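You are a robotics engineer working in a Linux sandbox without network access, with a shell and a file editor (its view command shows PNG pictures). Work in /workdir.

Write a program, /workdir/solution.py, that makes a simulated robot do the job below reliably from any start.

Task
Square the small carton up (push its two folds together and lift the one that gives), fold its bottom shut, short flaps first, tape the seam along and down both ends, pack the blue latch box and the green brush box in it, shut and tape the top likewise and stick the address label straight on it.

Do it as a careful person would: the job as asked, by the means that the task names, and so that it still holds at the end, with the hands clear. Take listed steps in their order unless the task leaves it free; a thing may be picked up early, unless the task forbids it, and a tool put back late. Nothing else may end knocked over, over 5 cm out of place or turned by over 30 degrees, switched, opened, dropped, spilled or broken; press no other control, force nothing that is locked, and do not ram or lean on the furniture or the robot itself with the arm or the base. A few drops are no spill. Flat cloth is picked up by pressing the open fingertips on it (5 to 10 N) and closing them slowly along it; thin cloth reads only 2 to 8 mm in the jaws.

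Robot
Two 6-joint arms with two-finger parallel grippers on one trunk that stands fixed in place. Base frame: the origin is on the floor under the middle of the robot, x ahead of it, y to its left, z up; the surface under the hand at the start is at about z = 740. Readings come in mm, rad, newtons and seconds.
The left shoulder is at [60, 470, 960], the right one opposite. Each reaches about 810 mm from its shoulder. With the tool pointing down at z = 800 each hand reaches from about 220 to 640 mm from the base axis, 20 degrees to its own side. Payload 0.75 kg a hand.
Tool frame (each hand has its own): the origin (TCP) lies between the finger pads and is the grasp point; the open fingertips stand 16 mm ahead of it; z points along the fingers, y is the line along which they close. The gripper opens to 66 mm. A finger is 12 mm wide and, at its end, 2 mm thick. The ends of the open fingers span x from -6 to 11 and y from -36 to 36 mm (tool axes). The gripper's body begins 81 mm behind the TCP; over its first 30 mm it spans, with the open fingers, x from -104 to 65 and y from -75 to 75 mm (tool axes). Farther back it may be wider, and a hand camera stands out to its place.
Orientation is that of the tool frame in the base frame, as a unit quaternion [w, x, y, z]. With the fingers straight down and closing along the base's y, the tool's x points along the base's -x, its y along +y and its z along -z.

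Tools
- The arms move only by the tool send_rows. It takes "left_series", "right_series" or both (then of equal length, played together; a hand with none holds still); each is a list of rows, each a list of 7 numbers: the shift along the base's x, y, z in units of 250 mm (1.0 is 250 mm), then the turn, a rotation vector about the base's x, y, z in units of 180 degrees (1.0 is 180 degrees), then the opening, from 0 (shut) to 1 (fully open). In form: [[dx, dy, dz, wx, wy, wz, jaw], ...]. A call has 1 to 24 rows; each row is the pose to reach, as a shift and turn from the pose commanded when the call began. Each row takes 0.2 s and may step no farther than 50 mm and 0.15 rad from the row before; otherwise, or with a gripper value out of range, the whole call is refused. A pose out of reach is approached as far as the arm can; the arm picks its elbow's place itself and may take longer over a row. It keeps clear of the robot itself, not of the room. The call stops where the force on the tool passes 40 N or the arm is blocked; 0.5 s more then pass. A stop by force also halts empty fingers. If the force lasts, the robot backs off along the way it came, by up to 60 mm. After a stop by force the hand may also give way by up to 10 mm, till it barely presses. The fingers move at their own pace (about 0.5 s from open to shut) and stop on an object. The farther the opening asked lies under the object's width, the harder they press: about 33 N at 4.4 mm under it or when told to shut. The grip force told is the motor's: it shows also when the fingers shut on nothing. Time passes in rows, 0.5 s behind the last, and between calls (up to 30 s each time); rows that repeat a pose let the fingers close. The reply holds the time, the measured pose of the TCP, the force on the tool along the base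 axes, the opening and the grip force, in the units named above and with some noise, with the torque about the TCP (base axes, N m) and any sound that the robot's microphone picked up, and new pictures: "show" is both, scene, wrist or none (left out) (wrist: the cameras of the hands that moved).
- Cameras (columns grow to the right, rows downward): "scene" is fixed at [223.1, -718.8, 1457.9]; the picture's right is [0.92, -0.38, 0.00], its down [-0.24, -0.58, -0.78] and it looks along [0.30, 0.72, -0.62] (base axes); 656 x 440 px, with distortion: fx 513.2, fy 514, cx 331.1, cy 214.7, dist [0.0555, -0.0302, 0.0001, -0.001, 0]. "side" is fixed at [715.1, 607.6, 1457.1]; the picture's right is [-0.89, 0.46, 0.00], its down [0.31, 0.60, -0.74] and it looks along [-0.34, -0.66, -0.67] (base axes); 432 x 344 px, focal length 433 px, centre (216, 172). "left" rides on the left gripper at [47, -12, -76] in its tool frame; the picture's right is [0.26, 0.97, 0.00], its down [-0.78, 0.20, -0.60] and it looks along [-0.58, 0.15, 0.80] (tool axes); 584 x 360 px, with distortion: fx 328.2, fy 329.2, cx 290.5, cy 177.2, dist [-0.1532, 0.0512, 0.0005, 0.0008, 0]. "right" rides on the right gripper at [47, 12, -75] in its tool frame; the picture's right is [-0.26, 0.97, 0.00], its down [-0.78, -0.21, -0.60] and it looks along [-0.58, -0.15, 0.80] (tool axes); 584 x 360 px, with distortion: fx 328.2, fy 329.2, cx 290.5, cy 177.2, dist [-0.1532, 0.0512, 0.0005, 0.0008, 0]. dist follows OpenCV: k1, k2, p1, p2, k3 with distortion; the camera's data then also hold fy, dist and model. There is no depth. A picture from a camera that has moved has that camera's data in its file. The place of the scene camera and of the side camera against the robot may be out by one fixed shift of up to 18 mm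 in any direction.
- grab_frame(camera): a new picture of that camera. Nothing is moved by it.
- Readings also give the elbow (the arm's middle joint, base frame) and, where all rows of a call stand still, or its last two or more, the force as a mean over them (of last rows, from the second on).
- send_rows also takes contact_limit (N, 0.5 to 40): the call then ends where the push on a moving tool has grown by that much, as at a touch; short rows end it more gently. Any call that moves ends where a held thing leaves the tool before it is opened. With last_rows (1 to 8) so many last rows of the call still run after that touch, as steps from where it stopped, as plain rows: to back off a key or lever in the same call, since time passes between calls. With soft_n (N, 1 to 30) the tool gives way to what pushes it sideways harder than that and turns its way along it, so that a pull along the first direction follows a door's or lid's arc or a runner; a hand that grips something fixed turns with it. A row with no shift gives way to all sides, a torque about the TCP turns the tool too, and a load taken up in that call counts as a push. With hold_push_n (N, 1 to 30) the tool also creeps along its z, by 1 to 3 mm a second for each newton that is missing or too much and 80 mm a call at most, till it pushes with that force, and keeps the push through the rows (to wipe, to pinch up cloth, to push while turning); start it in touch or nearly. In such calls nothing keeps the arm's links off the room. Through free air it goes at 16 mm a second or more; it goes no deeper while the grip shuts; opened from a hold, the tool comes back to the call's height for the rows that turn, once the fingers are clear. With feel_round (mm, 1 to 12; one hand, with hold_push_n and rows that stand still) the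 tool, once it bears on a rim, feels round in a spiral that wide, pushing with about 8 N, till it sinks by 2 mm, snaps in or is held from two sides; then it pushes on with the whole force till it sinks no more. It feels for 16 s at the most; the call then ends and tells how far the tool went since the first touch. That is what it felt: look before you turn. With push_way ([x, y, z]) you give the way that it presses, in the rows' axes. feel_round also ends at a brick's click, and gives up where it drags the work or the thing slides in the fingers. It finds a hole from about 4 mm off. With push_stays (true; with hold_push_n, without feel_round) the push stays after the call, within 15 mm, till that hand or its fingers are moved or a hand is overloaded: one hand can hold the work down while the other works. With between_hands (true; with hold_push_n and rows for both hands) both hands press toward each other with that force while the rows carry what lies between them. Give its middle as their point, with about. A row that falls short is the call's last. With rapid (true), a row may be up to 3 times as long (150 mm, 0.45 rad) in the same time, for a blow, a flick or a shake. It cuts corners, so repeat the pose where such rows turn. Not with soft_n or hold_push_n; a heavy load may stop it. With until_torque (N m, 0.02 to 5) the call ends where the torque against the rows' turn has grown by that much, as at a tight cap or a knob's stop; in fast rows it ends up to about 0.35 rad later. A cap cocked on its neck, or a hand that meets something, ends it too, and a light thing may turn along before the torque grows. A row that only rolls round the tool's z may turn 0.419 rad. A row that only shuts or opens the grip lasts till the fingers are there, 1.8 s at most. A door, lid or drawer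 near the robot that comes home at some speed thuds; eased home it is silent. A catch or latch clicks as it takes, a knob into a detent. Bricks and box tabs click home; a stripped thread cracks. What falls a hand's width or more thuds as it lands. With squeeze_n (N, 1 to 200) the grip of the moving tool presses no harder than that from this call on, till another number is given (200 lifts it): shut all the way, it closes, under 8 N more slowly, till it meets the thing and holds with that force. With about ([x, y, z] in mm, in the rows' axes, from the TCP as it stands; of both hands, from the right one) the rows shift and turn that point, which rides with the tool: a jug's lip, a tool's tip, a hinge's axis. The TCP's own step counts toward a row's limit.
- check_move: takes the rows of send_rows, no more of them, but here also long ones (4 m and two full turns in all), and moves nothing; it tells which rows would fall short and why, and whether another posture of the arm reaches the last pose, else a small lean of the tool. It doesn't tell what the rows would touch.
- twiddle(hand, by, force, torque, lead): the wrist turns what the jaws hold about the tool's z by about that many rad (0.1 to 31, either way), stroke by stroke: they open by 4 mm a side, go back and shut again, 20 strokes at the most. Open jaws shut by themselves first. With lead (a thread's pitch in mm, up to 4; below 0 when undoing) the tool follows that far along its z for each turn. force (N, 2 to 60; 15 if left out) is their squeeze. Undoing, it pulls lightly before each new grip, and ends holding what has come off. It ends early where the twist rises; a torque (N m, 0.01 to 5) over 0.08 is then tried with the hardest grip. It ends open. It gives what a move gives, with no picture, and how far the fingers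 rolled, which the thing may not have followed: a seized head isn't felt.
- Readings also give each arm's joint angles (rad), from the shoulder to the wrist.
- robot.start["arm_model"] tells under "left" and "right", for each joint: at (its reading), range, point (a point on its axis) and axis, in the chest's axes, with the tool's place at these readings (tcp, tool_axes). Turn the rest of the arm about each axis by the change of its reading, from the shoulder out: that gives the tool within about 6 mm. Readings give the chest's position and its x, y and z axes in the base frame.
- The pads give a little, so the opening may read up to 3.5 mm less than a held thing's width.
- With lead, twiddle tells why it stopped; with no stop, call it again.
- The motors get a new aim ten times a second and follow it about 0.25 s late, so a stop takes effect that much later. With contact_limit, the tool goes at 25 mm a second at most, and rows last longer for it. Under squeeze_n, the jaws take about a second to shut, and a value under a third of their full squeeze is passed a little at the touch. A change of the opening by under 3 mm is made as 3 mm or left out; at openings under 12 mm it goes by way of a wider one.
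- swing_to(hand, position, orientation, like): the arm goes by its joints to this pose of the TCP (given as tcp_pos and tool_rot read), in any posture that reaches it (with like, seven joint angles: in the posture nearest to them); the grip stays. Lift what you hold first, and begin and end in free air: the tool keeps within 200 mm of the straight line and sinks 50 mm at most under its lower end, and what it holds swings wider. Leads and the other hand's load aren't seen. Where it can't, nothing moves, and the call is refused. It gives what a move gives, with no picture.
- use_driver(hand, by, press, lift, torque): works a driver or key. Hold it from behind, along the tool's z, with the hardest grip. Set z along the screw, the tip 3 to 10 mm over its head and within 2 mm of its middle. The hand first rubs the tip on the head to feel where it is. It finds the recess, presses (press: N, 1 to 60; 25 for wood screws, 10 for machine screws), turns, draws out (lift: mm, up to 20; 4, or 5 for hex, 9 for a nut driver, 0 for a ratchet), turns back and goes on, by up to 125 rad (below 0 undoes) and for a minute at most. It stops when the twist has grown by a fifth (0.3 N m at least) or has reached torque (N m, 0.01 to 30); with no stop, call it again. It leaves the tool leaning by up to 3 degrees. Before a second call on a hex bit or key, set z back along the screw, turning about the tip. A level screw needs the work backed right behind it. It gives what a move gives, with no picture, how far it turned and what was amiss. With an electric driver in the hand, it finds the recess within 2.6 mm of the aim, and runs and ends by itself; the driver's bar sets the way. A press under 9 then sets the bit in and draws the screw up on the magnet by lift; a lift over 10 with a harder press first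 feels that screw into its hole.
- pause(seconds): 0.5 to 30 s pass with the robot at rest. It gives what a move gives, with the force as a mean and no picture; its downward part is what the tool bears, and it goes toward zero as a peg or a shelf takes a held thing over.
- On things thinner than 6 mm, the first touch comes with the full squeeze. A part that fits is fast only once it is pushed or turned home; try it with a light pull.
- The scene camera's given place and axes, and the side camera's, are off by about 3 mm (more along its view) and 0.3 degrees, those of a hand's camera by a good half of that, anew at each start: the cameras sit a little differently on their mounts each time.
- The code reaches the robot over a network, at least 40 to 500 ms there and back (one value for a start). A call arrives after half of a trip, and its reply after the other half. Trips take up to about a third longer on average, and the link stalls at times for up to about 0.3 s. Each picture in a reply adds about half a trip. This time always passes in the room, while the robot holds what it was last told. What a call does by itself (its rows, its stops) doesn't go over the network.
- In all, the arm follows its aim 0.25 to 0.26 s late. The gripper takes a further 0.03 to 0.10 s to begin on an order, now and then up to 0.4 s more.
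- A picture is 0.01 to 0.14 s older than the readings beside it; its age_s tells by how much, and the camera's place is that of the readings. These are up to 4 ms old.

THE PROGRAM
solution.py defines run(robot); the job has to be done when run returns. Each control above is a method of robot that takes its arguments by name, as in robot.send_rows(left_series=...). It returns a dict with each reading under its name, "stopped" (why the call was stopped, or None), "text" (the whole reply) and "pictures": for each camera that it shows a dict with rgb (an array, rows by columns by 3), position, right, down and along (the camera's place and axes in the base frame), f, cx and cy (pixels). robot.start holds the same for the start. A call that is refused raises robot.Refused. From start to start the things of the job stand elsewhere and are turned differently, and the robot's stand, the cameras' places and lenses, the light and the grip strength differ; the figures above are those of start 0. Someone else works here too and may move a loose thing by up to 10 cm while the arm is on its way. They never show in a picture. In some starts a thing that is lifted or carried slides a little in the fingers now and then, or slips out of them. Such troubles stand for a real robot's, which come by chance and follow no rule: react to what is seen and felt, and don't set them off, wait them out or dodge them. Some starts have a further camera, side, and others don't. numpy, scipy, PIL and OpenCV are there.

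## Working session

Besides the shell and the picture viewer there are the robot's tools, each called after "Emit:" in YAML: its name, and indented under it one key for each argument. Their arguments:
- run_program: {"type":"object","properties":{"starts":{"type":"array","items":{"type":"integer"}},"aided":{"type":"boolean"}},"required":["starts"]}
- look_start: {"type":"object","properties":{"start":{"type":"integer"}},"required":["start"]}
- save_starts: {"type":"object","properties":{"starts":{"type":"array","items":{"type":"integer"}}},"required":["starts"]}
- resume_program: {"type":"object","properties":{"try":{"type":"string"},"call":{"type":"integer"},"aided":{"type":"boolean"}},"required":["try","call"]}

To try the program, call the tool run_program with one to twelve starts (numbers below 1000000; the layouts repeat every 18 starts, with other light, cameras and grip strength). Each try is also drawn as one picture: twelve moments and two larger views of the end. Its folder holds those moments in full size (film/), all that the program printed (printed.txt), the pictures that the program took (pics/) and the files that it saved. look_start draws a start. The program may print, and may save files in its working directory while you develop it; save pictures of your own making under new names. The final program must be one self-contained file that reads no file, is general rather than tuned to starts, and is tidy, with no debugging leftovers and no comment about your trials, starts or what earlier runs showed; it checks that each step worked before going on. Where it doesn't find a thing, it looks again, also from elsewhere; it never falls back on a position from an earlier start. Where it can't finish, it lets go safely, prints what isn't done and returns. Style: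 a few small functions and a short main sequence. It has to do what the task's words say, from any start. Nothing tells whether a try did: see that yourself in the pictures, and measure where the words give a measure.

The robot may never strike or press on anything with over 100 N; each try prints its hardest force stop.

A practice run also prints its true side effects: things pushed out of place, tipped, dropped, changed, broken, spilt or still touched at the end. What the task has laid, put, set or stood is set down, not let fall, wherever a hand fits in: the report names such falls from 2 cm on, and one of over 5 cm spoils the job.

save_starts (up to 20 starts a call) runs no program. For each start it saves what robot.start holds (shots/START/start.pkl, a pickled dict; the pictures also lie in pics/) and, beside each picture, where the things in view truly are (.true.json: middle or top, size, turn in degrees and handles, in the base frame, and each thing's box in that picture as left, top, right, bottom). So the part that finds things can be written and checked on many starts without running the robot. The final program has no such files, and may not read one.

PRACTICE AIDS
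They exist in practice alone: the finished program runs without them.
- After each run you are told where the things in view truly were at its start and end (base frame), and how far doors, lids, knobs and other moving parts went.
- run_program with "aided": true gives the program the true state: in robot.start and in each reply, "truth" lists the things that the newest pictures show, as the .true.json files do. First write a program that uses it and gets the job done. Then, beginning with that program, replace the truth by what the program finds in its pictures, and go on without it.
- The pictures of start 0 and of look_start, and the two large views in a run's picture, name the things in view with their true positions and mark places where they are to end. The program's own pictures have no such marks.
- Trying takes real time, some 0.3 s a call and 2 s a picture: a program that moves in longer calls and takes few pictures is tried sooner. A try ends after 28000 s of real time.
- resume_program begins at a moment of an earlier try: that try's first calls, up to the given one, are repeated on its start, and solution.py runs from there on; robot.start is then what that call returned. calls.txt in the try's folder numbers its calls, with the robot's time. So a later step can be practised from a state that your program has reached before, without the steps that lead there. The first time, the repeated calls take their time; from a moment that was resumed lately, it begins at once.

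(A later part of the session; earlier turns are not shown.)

```bash
cd /workdir; cat src/b_sight.py src/c_look.py
```

```text
# ---------------------------------------------------------------- the things' shapes

LONG, WIDE, FLAP, BOARD = 220., 150., 76., 3.5
HINGE = (50.7, 46.7)                     # of the long and of the short flaps, from the carton's middle
ON_FLAPS, ON_BOTTOM = TABLE + 126.3, TABLE + 52.3    # height of the middle of a standing carton
CUBE = grid((0, 1), (0, 1), (0, 1))
EDGES = np.array([(a, a | bit) for a in range(8) for bit in (1, 2, 4) if not a & bit])


def slab(corner, *sides):
    return corner + CUBE @ np.array(sides)


def cuboid(x, y, z):
    return slab(vec(x[0], y[0], z[0]), (x[1] - x[0]) * X, (y[1] - y[0]) * Y, (z[1] - z[0]) * Z)


def panels(corner_angle, bends, under):
    """Walls and flaps round the carton's middle, long and short in turn; the upper flaps have bends of their own."""
    side = WIDE * flat(corner_angle)
    corners = [-LONG / 2 * X - side / 2, LONG / 2 * X - side / 2, LONG / 2 * X + side / 2, -LONG / 2 * X + side / 2]
    for i, (a, b) in enumerate(zip(corners, corners[1:] + corners[:1])):
        along, half = unit(b - a), HINGE[i % 2]
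        out = np.cross(along, Z)
        yield slab(a - half * Z, b - a, 2 * half * Z, BOARD * out)
        for up, bend in ((Z, bends[i]), (-Z, under)):
            c, s, _ = flat(bend)
            yield slab(a + 3 * along + half * up, b - a - 6 * along, FLAP * (c * up - s * out), BOARD * (c * out + s * up))


def lying(corner_angle):
    """The carton on its front wall, round the middle of that wall; its length points to the fold that rises."""
    solids = np.array(list(panels(corner_angle, (0, 0, 0, 0), 0))) + WIDE / 2 * flat(corner_angle)
    return solids[..., [0, 2, 1]] + (TABLE + BOARD) * Z


def standing(level):
    def shape(corner_angle=90, *bends):
        return np.array(list(panels(corner_angle, bends or (0, 0, 0, 0), 0 if level == ON_FLAPS else 90))) + level * Z
    return shape


def plain(length, width, low, high):
    return lambda: cuboid((-length / 2, length / 2), (-width / 2, width / 2), (low, high))[None]


def tape_gun():
    """Handle and roll, round the roller; the length points from the handle to the roller."""
    roll = [cuboid((-53, 53), (-10.5, 10.5), (745, 793)) @ rot(Z, a) + vec(-104, 59, 0) for a in np.arange(8) * 22.5]
    return np.array(roll + [cuboid((-295, -172), (23, 43), (754, 784))])


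def held_gun():
    """The same round the middle of the roller, with the tape that runs from the roll round the roller."""
    roller = [cuboid((-12, 12), (-5, 5), (-24, 24)) @ rot(Z, a) for a in np.arange(4) * 45]
    return np.vstack([tape_gun() - 769 * Z, roller, [slab(vec(-113, 6, -24), vec(111, -18, 0), Y, 48 * Z)]])


def toppled(roll, rise):
    """The gun rolled about its length, with its roller's end raised."""
    solids = (tape_gun() - 769 * Z) @ (rot(Y, -rise) @ rot(X, roll)).T
    return solids + (TABLE - solids[..., 2].min()) * Z


def leaflet():
    return slab(vec(-210, -96, TABLE), 420 * X, vec(0, 135, 265), Y)[None]


def placed(solids, x, y, heading):
    return solids @ rz(math.radians(heading)).T + vec(x, y, 0)


def made(kind, place, angles=()):
    """A thing of a kind at an x, y and heading; the angles are the further numbers of its shape."""
    return Thing((*place[:2], kind.level), place[2], np.ptp(kind.shape(*angles), axis=(0, 1)) / 2, kind, angles)


def solids_of(thing):
    return placed(thing.kind.shape(*thing.angles), *thing.place)


def bounds(thing):
    solids = thing.kind.shape(*thing.angles)
    return Thing(placed(solids.min(axis=(0, 1)) + thing.half, *thing.place), thing.heading, thing.half)


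CARTON = 'carton'
FLAP_STATES = [(90, long, right, long, left) for long, right, left in
               ((0, 0, 0), (-40, 0, 0), (-40, 92, 0), (-40, 0, 92), (-40, 92, 92), (52, 92, 92), (90, 90, 90))]
Kind = collections.namedtuple('Kind', 'name colours shape level distance states outline like', defaults=[(), 130, ()])
BLUE = Kind('blue box', 'blue/table tan', plain(95, 50, TABLE, TABLE + 40), TABLE + 20, 240)
GREEN = Kind('green box', 'green/table tan', plain(85, 45, TABLE, TABLE + 32), TABLE + 16, 240)
LABEL = Kind('label', 'white/table grey tan', plain(114, 76, 814.6, 815), 815, 240, like=['leaflet'])
STUCK = Kind('stuck label', 'white/tan orange', plain(114, 76, ON_BOTTOM + 52.4, ON_BOTTOM + 52.8), ON_BOTTOM + 52.6, 300)
GUN = Kind('tape gun', 'yellow orange tan/table', tape_gun, TABLE + 29, 340, outline=280, like=['leaflet', CARTON])
OVERTURNED = GUN._replace(shape=lambda: toppled(180, -3))
ON_ROLL, ON_ROLLER = GUN._replace(shape=lambda: toppled(-90, 21)), GUN._replace(shape=lambda: toppled(90, 0))
HELD_GUN = 'yellow orange tan/table grey white'
LEAFLET = Kind('leaflet', 'white/table grey', leaflet, TABLE, 450)
LYING = Kind(CARTON, 'tan/table', lying, TABLE + BOARD, 430, [(2,), (30,), (60,), (90,), (120,)], 500)
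INVERTED = Kind(CARTON, 'tan orange/table grey', standing(ON_FLAPS), ON_FLAPS, 400, FLAP_STATES, 500)
UPRIGHT = Kind(CARTON, 'tan orange/table grey', standing(ON_BOTTOM), ON_BOTTOM, 400, FLAP_STATES, 500)


# ---------------------------------------------------------------- pictures

COLOURS = {'table': (-0.27, 0.13), 'grey': (-0.08, -0.03), 'tan': (0.11, -0.25), 'blue': (-0.62, 0.48),
           'green': (-0.65, -0.33), 'yellow': (0.16, -0.95), 'orange': (0.33, -0.7)}    # log(R/G), log(B/G)
SIZE, FOCAL = (680, 420), 328.
FINGER = np.vstack([grid((-6, 11), (0, 2), [TIP]), grid((-36, 30), (0, 30), [-72])])


class View:
    """A picture of a hand's camera, undistorted and sorted by colour."""

    def __init__(self, arm, picture):
        R = axes_of(picture) @ arm.lens[1].T
        self.arm, self.askew = arm, np.zeros(6)
        self.q = inverse(arm.hand, (picture['position'] - R @ arm.lens[0], R), arm.q)
        self.aim()
        own = np.array([[picture['f'], 0, picture['cx']], [0, picture['fy'], picture['cy']], [0, 0, 1]])
        new = np.array([[FOCAL, 0, SIZE[0] / 2], [0, FOCAL, SIZE[1] / 2], [0, 0, 1]])
        maps = cv2.initUndistortRectifyMap(own, vec(*picture['dist']), None, new, SIZE, cv2.CV_32FC1)
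        smooth = cv2.GaussianBlur(np.float32(picture['rgb']) + 8, (0, 0), 0.8)
        rgb = cv2.remap(smooth, *maps, cv2.INTER_LINEAR, borderValue=(np.nan,) * 3)
        p, R = forward(arm.hand, self.q + arm.offset)
        fingers = self.draw([p + (FINGER + arm.gap / 2 * Y) * (1, side, 1) @ R.T for side in (1, -1)])
        self.free = np.isfinite(rgb[..., 0]) & (cv2.dilate(fingers, np.ones((11, 11))) == 0)
        self.rgb = np.nan_to_num(rgb, nan=8)
        tint = np.log(self.rgb[..., ::2] / self.rgb[..., 1:2])
        table = self.free & (np.linalg.norm(tint - COLOURS['table'], axis=2) < 0.13) & (self.rgb[..., 1] > 55)
        if table.sum() > 5000:
            arm.casts.append([*np.median(tint[table], axis=0) - COLOURS['table'], np.percentile(self.rgb[table][:, 1], 70)])
        *cast, level = np.median(arm.casts or [(0, 0, 130)], axis=0)
        tint, self.bright = tint - cast, self.rgb[..., 1] / level
        kind = np.argmin([np.linalg.norm(tint - c, axis=2) for c in COLOURS.values()], axis=0)
        kind[(self.bright > 0.7) & (tint[..., 1] > 0.29)] = list(COLOURS).index('blue')    # a sheen makes it paler
        self.shows = {name: self.free & (kind == i) for i, name in enumerate(COLOURS)}
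        self.shows['white'] = self.shows['grey'] & (self.bright > 0.85)
        self.shows['grey'] &= ~self.shows['white'] & (self.rgb[..., 1] > 24)
        for name in ('blue', 'green'):
            self.fill(name)

    def fill(self, colour):
        """Gives the stickers and print on a box the colour of the box."""
        mask = np.zeros(SIZE[::-1], np.uint8)
        for contour in cv2.findContours(np.uint8(self.shows[colour]), cv2.RETR_EXTERNAL, cv2.CHAIN_APPROX_SIMPLE)[0]:
            if cv2.contourArea(contour) > 100:
                cv2.fillConvexPoly(mask, cv2.convexHull(contour), 1)
        for name in ('table', 'grey', 'white', 'tan'):
            self.shows[name] &= mask == 0
        self.shows[colour] |= self.free & (mask > 0)

    def aim(self):
        """Works out where the camera truly was."""
        p, R = forward(self.arm.hand, self.q + self.arm.offset)
        askew = self.arm.askew + self.askew
        self.place, self.axes = p + R @ (self.arm.lens[0] + askew[:3]), R @ self.arm.lens[1] @ turn(askew[3:])

    def project(self, points):
        local = (points - self.place) @ self.axes
        return FOCAL * local[..., :2] / np.maximum(local[..., 2:], 10) + np.divide(SIZE, 2)

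    def draw(self, solids):
        mask = np.zeros(SIZE[::-1], np.uint8)
        for corners in self.project(np.array(solids)):
            cv2.fillConvexPoly(mask, cv2.convexHull(np.int32(np.round(corners * 8))), 1, shift=3)
        return mask

    def evidence(self, colours):
        """For colours given as 'own/background': 1 where the picture shows the former, -1 for the latter, else 0."""
        own, background = (sum(self.shows[c] for c in part.split()) for part in colours.split('/'))
        return np.float32(own - background)

    def edges(self, solids, evidence, reach):
        """Points of the solids' outline (as corners and weights), its normals and where the picture shows it."""
        corners = solids.reshape(-1, 3)
        ends = (8 * np.arange(len(solids))[:, None, None] + EDGES).reshape(-1, 2)
        counts = (np.linalg.norm(corners[ends[:, 0]] - corners[ends[:, 1]], axis=1) / 7).astype(int)
        share = np.concatenate([(np.arange(n) + 0.5) / n for n in counts if n])[:, None]
        ends = np.repeat(ends, counts, axis=0)
        a, b = corners[ends[:, 0]], corners[ends[:, 1]]
        pixels = self.project(a + share * (b - a))
        normals = (self.project(a + (share + 0.01) * (b - a)) - pixels)[:, ::-1] * (1, -1)
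        normals /= np.linalg.norm(normals, axis=1, keepdims=True) + 1e-9
        mask = self.draw(solids)
        normals *= (sample(mask, pixels - 1.8 * normals) - sample(mask, pixels + 1.8 * normals))[:, None]
        on = np.flatnonzero(normals.any(axis=1))
        run = np.arange(-reach - 5, reach + 5.1, 0.5)
        total = np.cumsum(sample(evidence, pixels[on, None] + run[:, None] * normals[on, None], 1), axis=1)
        step = (2 * total[:, 10:-10] - total[:, :-20] - total[:, 20:]) / 10
        best = (step - 0.2 * np.abs(run[10:-10]) / reach).argmax(axis=1) if len(on) else on
        found = step[np.arange(len(on)), best] > 1.4
        on, out = on[found], run[10 + best[found], None] + 0.25
        return ends[on], share[on], normals[on], pixels[on] + out * normals[on]

    def misfit(self, solids, edges):
        ends, share, normals, seen = edges
        a, b = solids.reshape(-1, 3)[ends.T]
        return ((self.project(a + share * (b - a)) - seen) * normals).sum(axis=1)


def sample(image, pixels, order=0):
    return map_coordinates(image, [pixels[..., 1], pixels[..., 0]], order=order, output=np.float32)


def fit(views, colours, shape, guess, spread, reaches=(25, 12, 6)):
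    """The numbers, near the guess, with which shape lies on the edges in the pictures."""
    evidence, x = [view.evidence(colours) for view in views], np.zeros(len(guess))
    for reach in reaches:
        solids = shape(guess + x * spread)
        edges = [view.edges(solids, e, reach) for view, e in zip(views, evidence)]

        def residuals(x):
            solids = shape(guess + x * spread)
            r = np.concatenate([view.misfit(solids, e) for view, e in zip(views, edges)]) / (reach / 4)
            return np.r_[np.sign(r) * np.sqrt(np.log1p(r * r)) * 0.7, x]

        x = least_squares(residuals, x, max_nfev=8).x
    shape(guess + x * spread)
    return guess + x * spread


def hunt(views, colours, solids, xs, ys, headings):
    """The place on a grid at which the solids' points fall on their colours and those round them do not."""
    middles = solids.mean(axis=1, keepdims=True)
    inner = (0.55 * solids[:, None] + 0.35 * solids[:, :, None] + 0.1 * middles[:, None]).reshape(-1, 3)
    inner = inner[np.random.default_rng(0).permutation(len(inner))[:120]]
    low, high = solids.min(axis=(0, 1)), solids.max(axis=(0, 1))
    rim = np.array([low + (high - low) * (a, b, 1) + (2 * a - 1, 2 * b - 1, 0) * vec(20, 20, 0)
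                    for a, b in grid(*[np.linspace(0, 1, 5)] * 2) if a in (0, 1) or b in (0, 1)])
    places, scores = grid(xs, ys, [0])[:, None], np.zeros((len(headings), len(xs) * len(ys)))
    for view in views:
        evidence = view.evidence(colours)
        for score, heading in zip(scores, headings):
            inside, outside = (sample(evidence, view.project(places + placed(p, 0, 0, heading))) for p in (inner, rim))
            score += inside.mean(axis=1) - np.maximum(outside, 0).mean(axis=1)
    h, i = np.unravel_index(scores.argmax(), scores.shape)
    return vec(*places[i, 0, :2], headings[h])


def agreement(views, colours, solids):
    """How well the pictures show the solids (1 at best), and how many mm of their outline they confirm."""
    inside, confirmed = [], 0
    for view in views:
        evidence = view.evidence(colours)
        inside.append(evidence[view.draw(solids) > 0])
        confirmed += 7 * (np.abs(view.misfit(solids, view.edges(solids, evidence, 4))) < 2.5).sum()
    inside = np.concatenate(inside)
    return inside.sum() / (np.abs(inside).sum() + 200), confirmed


def spill(views, colours, solids):
    """The share of a band round the solids that has their own colour."""
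    band = []
    for view in views:
        near, far = (cv2.dilate(view.draw(solids), np.ones((n, n))) for n in (7, 23))
        band.append(view.evidence(colours)[(far > near) & view.free])
    return np.mean(np.concatenate([*band, [0]]) > 0)


def table_edges(views):
    """Where the table begins in front of the robot, and where it ends on the left: a sharp step with no table beyond."""
    def edge(run, points):
        votes, voters = 0, 20
        for view in views:
            images = np.log(view.rgb[..., 1]), 1. * view.free, 1. * (view.shows['table'] & (view.bright > 0.5))
            shade, free, table = (sample(image, view.project(points)).reshape(len(run), -1) for image in images)
            step = np.abs(shade[:-4] - shade[2:-2]) > 0.15
            votes = votes + (step * table[:-4] * free[2:-2] - 0.25 * table[4:]).sum(axis=1)
            voters = voters + free[2:-2].sum(axis=1)
        return run[1 + (votes / voters).argmax()]

    xs, ys = np.arange(400, 150, -4), np.arange(100, 600, 4)
    front = edge(xs, grid(xs, range(-300, 200, 10), [TABLE]))
    return front, edge(ys, grid(ys, range(front + 20, 640, 10), [TABLE])[:, [1, 0, 2]])
# ---------------------------------------------------------------- finding things

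def look_poses(b, hand, target, distance, leans, sides):
    """Free poses from which a hand's camera has the target above and between the fingers."""
    lens, axes = b.arm[hand].lens
    sight = frame(axes @ vec(0, -0.15, 1), axes[:, 1])
    for lean, side, roll in grid(leans, sides, range(0, 360, 30)):
        ray = tilt(bearing(target - SHOULDER[hand]) + side, lean, roll)
        pose = tip(target - distance * ray[:, 2], ray @ sight.T, lens)
        if b.room(hand, pose) > 25 and inverse(hand, pose)[2] < 2.45:
            yield pose


def snap(b, hand):
    return View(b.arm[hand], b.robot.grab_frame(camera=hand)['pictures'][hand])


def side_toward(hand, target, way):
    """How far from the line from its shoulder a hand must look at a target to look along a way."""
    return nearest(bearing(way) - bearing(target - SHOULDER[hand]), 0, 360)


def look(b, hands, target, distance, lean=0, side=0, slack=30):
    """Pictures of a place; a hand that cannot look as steeply as asked looks more aslant."""
    goals = {}
    for hand, more in itertools.product(hands, (0, 15, 30, 45)):
        if hand not in goals:
            poses = list(look_poses(b, hand, target, distance + more, [lean + more], [side, side - slack, side + slack]))
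            if poses:
                goals[hand] = min(poses, key=lambda p: np.abs(inverse(hand, p) - b.arm[hand].aim) @ (3, 3, 3, 1, 1, 0.7))
    if goals:
        b.travel(goals, {h: 1 for h in goals})
    return [snap(b, h) for h in goals]


def note(b, thing):
    """Enters a thing as found, and among the obstacles."""
    b.found[thing.kind.name] = thing
    if thing.kind is LEAFLET:
        b.things.update({f'leaflet {i}': thing.block((0, -11 * i, 22 + 44 * i), (210, 97 - 11 * i, 22)) for i in range(6)})
    elif thing.kind is LABEL:
        b.things.update(label=bounds(thing), feeder=thing.block((26, 0, -38), (60, 61, 38)))
    else:
        b.things[thing.kind.name] = bounds(thing)
    return thing


def apart(b, views, kind):
    """The pictures without the known things whose colours are like those of a kind."""
    views = [copy.copy(view) for view in views]
    for view, name in itertools.product(views, kind.like):
        clear = cv2.dilate(view.draw(solids_of(b.found[name])), np.ones((15, 15))) == 0
        view.shows = {colour: mask & clear for colour, mask in view.shows.items()}
    return views


def match(views, guess):
    """The thing as the pictures show it near a guess, and whether they bear it out."""
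    kind, n = guess.kind, len(guess.angles)
    x = fit(views, kind.colours, lambda x: placed(kind.shape(*x[3:]), *x[:3]),
            np.r_[guess.place, guess.angles], vec(15, 15, 8, 8, 15, 15, 15, 15)[:3 + n])
    thing = made(kind, x[:3], x[3:])
    inside, outline = agreement(views, kind.colours, solids_of(thing))
    filled = inside > 0.85 if kind.name == CARTON else inside > 0.65 and spill(views, kind.colours, solids_of(thing)) < 0.25
    return thing, filled and outline > kind.outline


def clearest(views, finds):
    return max(finds, key=lambda find: (find[1], agreement(views, find[0].kind.colours, solids_of(find[0]))[1]))


def search(views, kind, xs, ys, headings):
    """As match, for a thing that may be anywhere within ranges of x, y and heading."""
    places = (hunt(views, kind.colours, kind.shape(), np.arange(*xs, 12), np.arange(*ys, 12), some)
              for some in np.array_split(np.arange(*headings, 9), 3))
    return clearest(views, [match(views, made(kind, place)) for place in places])


def recognise(views, guess):
    """As match, but a thing that is not as it was thought to be is sought round that place, in all its states."""
    kind, (thing, seen) = guess.kind, match(views, guess)
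    if seen:
        return thing, seen
    near, turns = np.arange(-150, 151, 10), np.arange(-1, 1, 1 / 12) * (45 if kind.name == CARTON else 180 if kind.name == GUN.name else 90)
    ranges = list(map(np.add, guess.place, (near, near, turns)))
    return clearest(views, [match(views, made(kind, hunt(views, kind.colours, kind.shape(*angles), *ranges), angles))
                            for angles in kind.states or [guess.angles]])


def locate(b, hands, guess):
    """Looks for a thing near a guess, from elsewhere too if need be."""
    target = vec(*bounds(note(b, guess)).centre[:2], guess.centre[2])
    for farther, lean, side in ((0, 0, 0), (80, 15, 40), (140, 15, -40)):
        views = look(b, hands, target, guess.kind.distance + farther, lean + 30 * (len(hands) - 1), side)
        thing, seen = recognise(apart(b, views, guess.kind), guess) if views else (guess, False)
        if seen:
            return note(b, thing)
    raise Failed(f'the {guess.kind.name} is not to be seen as it should be')


def approach(b, hand, thing, hover, jaw=1):
    """Brings a hand to its pose over a thing and makes sure that the thing still lies there; if not, it follows."""
    for _ in range(4):
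        b.travel({hand: hover(thing)}, {hand: jaw})
        b.trim(hand)
        views = apart(b, [snap(b, hand)], thing.kind)
        shown, seen = match(views, thing)
        if seen and np.abs(shown.place - thing.place).max() < 6:
            return note(b, shown)
        if not seen and agreement(views, thing.kind.colours, solids_of(thing))[0] > 0.9:
            return thing
        shown, seen = recognise(views, thing)
        b.shift({hand: 60 * Z})
        thing = locate(b, [hand], shown if seen else thing)
    raise Failed(f'the {thing.kind.name} does not stay where it is seen')


def find_gun(b):
    """Finds the fallen gun, however it lies, round where it was last."""
    middle, views = np.clip(b.found[GUN.name].centre, (430, -520, TABLE), (560, -50, TABLE)), []
    for spot in ((-80, -170, 0), (110, -120, 0), (-20, 130, 0)):
        views += look(b, ['right'], middle + spot, 470, 10 * b.tries)
    for reach in (360, 220):
        shown, (x, y, _) = apart(b, views, GUN), middle
        gun, _ = clearest(shown, [search(shown, kind, (x - reach, x + reach), (y - reach, y + reach), (-180, 180))
                                  for kind in (GUN, OVERTURNED, ON_ROLL, ON_ROLLER)])
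        middle = bounds(note(b, gun)).centre
        views += look(b, ['right'], middle, 330, 15, 90 - reach / 3)
    return locate(b, ['right'], gun)


def calibration_views(b, hand, carton):
    """Pictures of the flat carton from postures as unlike as can be."""
    spots = ((75, 0, 400), (75 - 150 * SIDE[hand], 90, 260), (75 - 150 * SIDE[hand], -90, 280))
    poses = [p for a, c, far in spots for p in look_poses(b, hand, carton.at(a, c), far, (0, 20, 35), (-60, 0, 60))]
    if len(poses) < 20:
        poses += look_poses(b, hand, carton.at(*spots[1][:2]), 420, (40, 50), (-60, 0, 60))
    check(poses, 'the carton lies too far off')
    joints = np.array([inverse(hand, p) for p in poses]) * (2, 2, 2, 1, 1.5, 0.7)
    picks, views = [np.linalg.norm(joints - joints.mean(axis=0), axis=1).argmin()], []
    while len(picks) < 7:
        picks.append(np.linalg.norm(joints[:, None] - joints[picks], axis=2).min(axis=1).argmax())
    while picks:
        picks.sort(key=lambda i: -np.abs(inverse(hand, poses[i]) - b.arm[hand].aim).max())
        b.travel({hand: poses[picks.pop()]})
        views.append(snap(b, hand))
    b.home(hand)
    return views


def calibrate(b, views, guess):
    """Finds the flat carton together with how far each joint's reading and each camera's mount are off."""
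    solids, arms = lying(2), list(b.arm.values())

    def shape(x):
        for arm, (offset, askew) in zip(arms, x[3:].reshape(2, 2, 6)):
            arm.aim, arm.offset, arm.askew = arm.aim + offset - arm.offset, offset, askew
        for view in views:
            view.aim()
        return placed(solids, *x[:3])

    errors = np.r_[np.radians([1, 0.6, 0.6, 2.5, 2.5, 2.5]), [1.2] * 3, np.radians([0.17] * 3)]
    x = fit(views, LYING.colours, shape, np.r_[guess, np.zeros(24)], np.r_[40, 40, 10, errors, errors], (50, 30, 15, 8, 5))
    shown = [agreement([view], LYING.colours, shape(x)) for view in views]
    good = [view.arm.hand for view, (inside, outline) in zip(views, shown) if inside > 0.95 and outline > 250]
    check(min(map(good.count, HANDS)) >= 5 and len(good) >= 0.85 * sum(outline > 250 for _, outline in shown),
          'the flat carton is not to be seen clearly')
    return made(LYING, x, [2])


def sweep(b):
    """Pictures of the whole table, each time from a little elsewhere."""
    views, lean = [], 10 * (b.tries % 3)
    for hand, spots in (('right', ((480, -560), (420, -220))), ('left', ((450, 200), (300, 230), (380, -20)))):
        for spot in spots:
            views += look(b, [hand], vec(*spot, TABLE), 450, lean)
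        b.home(hand)
    return views


def survey(b):
    """Calibrates the arms on the flat carton and finds everything on the table."""
    b.things.update(near=Thing((450, 0, 778), 0, (250, 900, 38)), far=Thing((900, 0, 870), 0, (270, 900, 140)))
    b.home(*HANDS)
    views = sweep(b)
    place = hunt(views, LYING.colours, lying(2), np.arange(220, 640, 15), np.arange(-380, 130, 15), np.arange(-139, -40, 7))
    for hand in HANDS:
        views += calibration_views(b, hand, made(LYING, place, [2]))
    note(b, calibrate(b, views, place))
    b.front, b.edge = table_edges(views)
    note(b, search(views, LEAFLET, (640, 960), (-520, 100), (-114, -65))[0])
    for kind, *ranges in ((LABEL, (350, 740), (-180, 400), (-60, 61)), (GUN, (420, 880), (-880, -340), (-40, 61)),
                          (BLUE, (200, 720), (-250, 480), (0, 180)), (GREEN, (200, 720), (-250, 480), (0, 180))):
        thing, seen = search(apart(b, views, kind), kind, *ranges)
        note(b, thing if seen else locate(b, ['right' if kind is GUN else 'left'], thing))
    del b.things['near'], b.things['far']
```

```bash
cd /workdir; cat src/d_plan.py
```

```text
# ---------------------------------------------------------------- the hands' poses at the work
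# A standing carton points its length to the left hand's end; the left hand also has the side that lies across.

FOLD_FINGER, TOP_FINGER = vec(2.5, -33, TIP), vec(2.5, 33, TIP)
TOP = HINGE[0] + BOARD                                   # the shut flaps' face, from the carton's middle
GRIP = vec(-193, 31, -11), rot(Y, -52) @ frame(-Z, -Y)   # the hand on the hanging tape gun, in the gun's axes
GUN_MASS, GUN_WEIGHT = vec(-115, 48, 0), 4.5
GUN_HULL = np.array([(*(centre + radius * flat(a)[:2]), side) for side in (-29, 29) for a in range(0, 360, 45)
                     for centre, radius in (((-104, 59), 57), ((-5, 5), 22), ((-283, 33), 14))])
SPLAY = 69                                               # how far the long flaps are bent outward
LEAN = 12                                                # of the hand that packs a box
SEATS = {BLUE: 35, GREEN: -35}                           # across the carton; the short flaps swing past the boxes' ends


def stop_pose(carton, out=0., up=0.):
    """The left fingertips on the table, against the flat carton's left fold."""
    return tip(carton.at(-LONG / 2 - 2 - out, 0, up - BOARD), tilt(carton.heading, 40, -90))


def fold_pose(carton, angle, out=0., up=0., lean=15):
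    """A right finger in the groove of the fold that rises."""
    c, s, _ = flat(angle)
    return tip(carton.at(LONG / 2 + WIDE * c + out, 0, WIDE * s + up), tilt(carton.heading + 180, lean, 90), FOLD_FINGER)


def bend_pose(carton, angle, along, up=0.):
    """The other finger on the wall that has become the top, with the first one lifted out of the groove."""
    return tip(carton.at(along, 0, WIDE * flat(angle)[1] + BOARD + up), tilt(carton.heading + 180, -3, 90), TOP_FINGER)


def pinch_pose(carton, out=0., pitch=0.):
    """The right hand on the upper bottom flap of the lying carton; pitched, it keeps its body off the plinth."""
    c, s, _ = flat(carton.angles[0])
    return carton.at(WIDE * c, 58 + out, WIDE * s + BOARD / 2 + pitch), rot(-carton.along, pitch) @ frame(-carton.across, -Z)


def hang_pose(carton, up=0.):
    """The same grip on the standing carton."""
    return carton.at(0, -(WIDE + BOARD) / 2, 58 + up), frame(-Z, carton.across)


def carry_pose(carton, up=0.):
    return tip(carton.at(0, -(WIDE + BOARD) / 2, HINGE[0] + 30 + up), frame(-Z, -carton.across))


def splay_pose(carton, hand, bend, up=0.):
    """Pinching a long flap that is bent outward."""
    s = SIDE[hand]
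    pose = tip(carton.at(35 * s, s * (WIDE + BOARD) / 2, HINGE[0] + 44 + up), leaning(s * carton.along, 22, carton.across))
    return swung(pose, carton.at(0, s * WIDE / 2, HINGE[0]), rot(s * carton.along, bend))


def hold_pose(carton, up=0., skew=0.):
    """The left hand on its short flap, whose wall may stand askew."""
    pose = tip(carton.at(LONG / 2 + 3, 0, HINGE[1] + 42 + up), leaning(carton.along, 5 + up / 5, -carton.along))
    return swung(pose, carton.at(LONG / 2), rot(Z, skew))


def crease_pose(carton, hand, inside, up, gap=SPAN):
    """Astride an end wall, the inner fingertip so far inside it and over the short flap's hinge."""
    out = SIDE[hand] * carton.along
    return tip(carton.at(SIDE[hand] * (LONG / 2 - inside), 0, HINGE[1] + up), leaning(out, 8, -out), vec(2.5, gap / 2, TIP))


def push_pose(carton, hand, bend, radius=55.):
    """Shut fingertips on the outside of a long flap."""
    s = SIDE[hand]
    point = carton.at(0, s * WIDE / 2, HINGE[0]) + rot(-s * carton.along, bend) @ (radius * Z + 5 * s * carton.across)
    return tip(point, tilt(carton.heading + 45 + 90 * s, 45, 180))


def roof_pose(carton, up=0.):
    """The left hand astride the seam, holding both long flaps down."""
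    return tip(carton.at(10, 0, TOP + up), tilt(carton.heading + 180, 40, 180))


def side_pose(carton, up=0., out=0.):
    """The left hand holding the carton down beside the seam."""
    return tip(carton.at(10, 60 + out, TOP + up), tilt(carton.heading + 120, 42))


def rest_pose(gun, up=0., ahead=0.):
    """The right hand on the handle of the lying tape gun."""
    return gun.at(ahead - 190, -31, up - 2), leaning(-gun.along, 10, gun.across)


def handle_pose(gun, side, rise=0., up=0.):
    """The right hand on the end of the gun's handle, closing either way round, with that end raised about the roller."""
    point = solids_of(gun)[-1, :4].mean(axis=0) + 25 * gun.along + 3 * Z - gun.centre
    return gun.centre + rot(gun.across, -rise) @ point + up * Z, leaning(-gun.along, 10 + 0.4 * rise, side * gun.across)


def dangle_pose(gun, side):
    """The same grip, with the gun hanging straight down."""
    return vec(*handle_pose(gun, side, 50)[0][:2], TABLE + 315), frame(-Z, side * gun.across)


def flex(torque, squeeze):
    """How far the gun turns in the fingers under a torque about its axle."""
    return 0.16 * torque / max(squeeze, 15)


def prying(pitch, along, down, grip=GRIP):
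    """The torque about the axle with which the gun, pushed along and down, pries the fingers apart."""
    axes = rz(-math.radians(pitch))
    return (np.cross(axes @ grip[0], (along, down, 0)) + np.cross(axes @ (GUN_MASS - grip[0]), GUN_WEIGHT * Y))[2]


def tape_pose(carton, along, up, pitch, lead=0., grip=GRIP):
    """The gun's roller in line with the seam and its handle at a pitch, with the hand turned on by a lead."""
    axes = np.column_stack([-carton.along, Z, -carton.across]) @ rz(-math.radians(pitch))
    return carton.at(along, 0, TOP + up) + axes @ grip[0], axes @ rot(Z, lead) @ grip[1]


def wall_margins(b, carton, pitch):
    """Of the hand and the gun at the foot of the right-hand wall."""
    p, R = tape_pose(carton, -150, -58, pitch)
    yield b.room('right', (p, R), 22, LOOSE + (GUN.name,))
    yield b.clearance(p + (GUN_HULL - GRIP[0]) @ GRIP[1] @ R.T, LOOSE + (GUN.name,))


def end_of(carton, hand, skew):
    """The carton turned about the middle of the wall at a hand's end, as far as that wall stands askew."""
    end = SIDE[hand] * LONG / 2
    return Thing(carton.at(end) - end * flat(carton.heading + skew), carton.heading + skew)


def clamp_pose(carton, hand, level, roll, lean, out=0., yaw=0.):
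    """Open jaws astride one of two opposite upright edges, rolled about the diagonal between them."""
    s, bisector = SIDE[hand], unit(carton.along + carton.across)
    corner = carton.at(LONG / 2 + BOARD, WIDE / 2 + BOARD) - carton.centre
    middle = vec(*carton.centre[:2], level)
    pose = tip(middle + s * (corner + (out - 33) * bisector), leaning(s * bisector, 90 - lean, s * np.cross(Z, bisector)))
    return swung(pose, middle, rot(Z, yaw) @ rot(corner, -roll))


def box_pose(box, lean=LEAN, up=0., cant=0.):
    """The left hand on a box, its body leaned along the box; cant tips both across, about the box's lower edge."""
    pose = tip(box.at(0, 0, 18 - box.half[2]), leaning(box.along, lean, box.across))
    return moved(swung(pose, box.at(0, np.sign(cant) * box.half[1], -box.half[2]), rot(box.along, cant)), up * Z)


def seat(carton, kind):
    """A box in its place in the carton, and the cant that keeps the hand off the wall."""
    box = Thing(carton.at(2, SEATS[kind], kind.level + 7 - carton.centre[2]), carton.heading, made(kind, (0, 0, 0)).half, kind)
    return box, -12 * np.sign(SEATS[kind])


def label_pose(point, heading, pitch):
    """Pinching the label's end, with a finger above it and one below."""
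    return tip(point, leaning(-flat(heading), 90 - pitch, Z))


def peel_pose(label, pitch, along, up):
    return label_pose(label.at(along + 17 - label.half[0], 0, up), label.heading, pitch)


def lay_pose(carton, hand, along, up):
    s = SIDE[hand]
    return label_pose(carton.at(s * along, 35 * s, TOP + up), carton.heading + 90 + 90 * s, 22)


def dab_pose(carton, hand, along, up=0.):
    """The other hand's fingertips on the label that a hand lays."""
    s = SIDE[hand]
    return tip(carton.at(s * along, 35 * s, TOP + up), tilt(carton.heading + (-60 if s > 0 else 150), 30))


# ---------------------------------------------------------------- where to work

def best(options, margins, enough):
    """The first option with margins of at least enough, or else the one whose least margin is largest."""
    choice, top = None, -np.inf
    for option in options:
        least = enough
        for margin in margins(option):
            least = min(least, margin)
            if least <= top:
                break
        else:
            choice, top = option, least
            if top >= enough:
                break
    return choice, top


def around(thing, offsets):
    """A thing at places round its own, the nearest first."""
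    return (thing.to(thing.place + d) for d in sorted(offsets, key=lambda d: np.linalg.norm(d * (1, 1, 2))))


def bent(carton, *angles):
    return made(carton.kind, carton.place, angles)


def squaring_poses(carton):
    squared = Thing(carton.centre, carton.heading, angles=[90])
    yield from (('left', stop_pose(carton, out, up), 0) for out, up in ((-15, 0), (15, 0), (20, 90)))
    yield from (('right', fold_pose(carton, angle, 12), SPAN) for angle in (2, 45, 90))
    yield 'right', bend_pose(carton, 135, -40), SPAN
    yield from (('right', pinch_pose(squared, *p), SPAN) for p in ((0, 0), (100, 12)))


def splaying_poses(carton):
    return ((hand, splay_pose(carton, hand, *p), 0) for hand in HANDS for p in ((0, 52), (SPLAY, 0)))


def closing_poses(carton):
    for hand in HANDS:
        yield from ((hand, crease_pose(carton, hand, *p), SPAN) for p in ((-22, 95), (46, 0), (36, -38)))
        yield from ((hand, push_pose(carton, hand, *p), 0) for p in ((-68, 95), (0, 55), (100, 50)))
    yield from (('left', pose, SPAN) for pose in (roof_pose(carton), roof_pose(carton, 85), side_pose(carton), hold_pose(carton, 60)))
    yield from (('right', tape_pose(carton, *p), 22) for p in ((-150, -55, 120), (-95, 16, 98), (135, 5, 31), (160, -50, 58)))


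def turning_poses(carton):
    for hand in HANDS:
        yield from ((hand, clamp_pose(carton, hand, *p), SPAN)
                    for p in ((844, 0, 30, 45), (955, 0, 10), (955, 90, 0), (955, 180, -10), (816, 180, -35, 50, -10)))


def packing_poses(carton):
    for kind in SEATS:
        box, cant = seat(carton, kind)
        yield from (('left', box_pose(box, LEAN, up, cant), SPAN) for up in (0, 185))
    yield from splaying_poses(carton)


def labelling_poses(carton, hand):
    yield from ((hand, lay_pose(carton, hand, *p), 10) for p in ((25, 65), (39, 7), (150, 60)))
    yield from ((OTHER[hand], dab_pose(carton, hand, along), 0) for along in (-40, 48))


def working_poses(carton, hand):
    return itertools.chain(closing_poses(carton), closing_poses(upright(carton)), turning_poses(carton),
                           splaying_poses(carton), labelling_poses(upright(carton), hand))


def upright(carton):
    return Thing((*carton.centre[:2], ON_BOTTOM), carton.heading, carton.half, UPRIGHT, carton.angles)


def footprint(carton):
    """Points round where a standing carton is worked on and turned."""
    return np.array([vec(*carton.centre[:2], z) + 140 * flat(a) for a in range(0, 360, 10) for z in (760, 810)])


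def swept(carton):
    """Points of a lying carton, flat and bent over."""
    places = grid(range(-215, 261, 25), range(-127, 128, 23))
    return np.array([carton.at(a, c, max(0, -0.85 * (a + LONG / 2))) for a, c in places])


LOOSE = (CARTON, BLUE.name, GREEN.name)


def plan_work(b):
    """Where the carton is best shut and taped, and where packed."""
    def margins(carton, poses, inset):
        yield carton.centre[0] - b.front - inset
        yield b.clearance(footprint(carton), LOOSE)
        yield from (b.room(hand, pose, gap, LOOSE + (GUN.name,)) for hand, pose, gap in poses)
        yield from wall_margins(b, upright(carton), 120)

    hand, _ = plan_label(b, b.found[LABEL.name])
    offsets = grid(range(-90, 91, 10), range(-120, 121, 10), range(-14, 15, 7))
    work, _ = best(around(made(INVERTED, (370, -65, 137), [90]), offsets), lambda c: margins(c, working_poses(c, hand), 80), 10)
    packing, _ = best(around(upright(work), offsets[offsets[:, 2] == 0]), lambda c: margins(c, packing_poses(c), 70), 20)
    return work, packing


def squaring_margins(b, carton):
    yield carton.at(75)[0] - b.front - 60
    yield from (b.room(hand, pose, gap, LOOSE) for hand, pose, gap in squaring_poses(carton))
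    yield b.clearance(swept(carton), LOOSE) - 5


def plan_squaring(b, carton):
    """The nearest place at which both hands can square the carton up, and the least margin there."""
    offsets = grid(range(-240, 141, 12), range(-120, 241, 12), range(-35, 36, 7))
    return best(around(carton, offsets), lambda place: squaring_margins(b, place), 16)


def plan_grip(b, box):
    """The box headed to the end toward which the hand leans, and how far it leans."""
    options = [(box.to(box.place + (0, 0, flip)), lean) for lean in (LEAN, 0, -12, 24, -24, 36, -36, 45) for flip in (0, 180)]
    return best(options, lambda o: (b.room('left', box_pose(*o, up), SPAN, [box.kind.name]) for up in (0, 60)), 8)[0]


def traffic_of(b):
    """Points, low over the table, that the hands and the carton have yet to pass."""
    poses, points = [*working_poses(b.work, 'left'), *packing_poses(b.packing)], [footprint(b.work), footprint(b.packing)]
    carton = b.found[CARTON]
    if carton.kind is LYING:
        squaring, _ = plan_squaring(b, carton)
        poses += squaring_poses(squaring)
        points += [swept(squaring), bounds(carton).points(12)]
    points = np.vstack(points + [hull(pose, gap) for _, pose, gap in poses])
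    return points[points[:, 2] < 830]


def parking_margins(b, spot, lean, traffic):
    """What is there now counts for more than what may pass later."""
    corners, own = spot.points(5), [CARTON, spot.kind.name]
    yield min(corners[:, 0].min() - b.front, b.edge - corners[:, 1].max()) + 12
    yield 4 * (b.clearance(corners, own) - 8)
    yield 8 + spot.distance(traffic) / 2
    opened = bounds(bent(b.packing, 90, -45, 0, -45, 0))
    for pose in (box_pose(spot, *p) for p in ((LEAN, 0), (LEAN, 120), (lean, 0))):
        yield min(4 * (b.room('left', pose, SPAN, own) - 8), opened.distance(hull(pose, SPAN)))


def plan_parking(b, box, lean):
    """The nearest place for a box that is out of the way and from which it can be packed."""
    spots = grid(range(b.front + 25, 640, 15), range(-40, b.edge - 20, 15), range(0, 360, 30)) - box.place
    spots[:, 2] = nearest(spots[:, 2], 0, 360)
    traffic = traffic_of(b)
    return best(around(box, spots), lambda spot: parking_margins(b, spot, lean, traffic), 20)[0]


def plan_label(b, label):
    """The hand that takes the label, and its pitch."""
    options = [(hand, pitch) for hand in HANDS for pitch in (55, 62, 48)]
    return best(options, lambda o: (b.room(o[0], peel_pose(label, o[1], *p), 46, [LABEL.name, 'feeder']) for p in ((0, 0), (20, 130))), 8)[0]
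```

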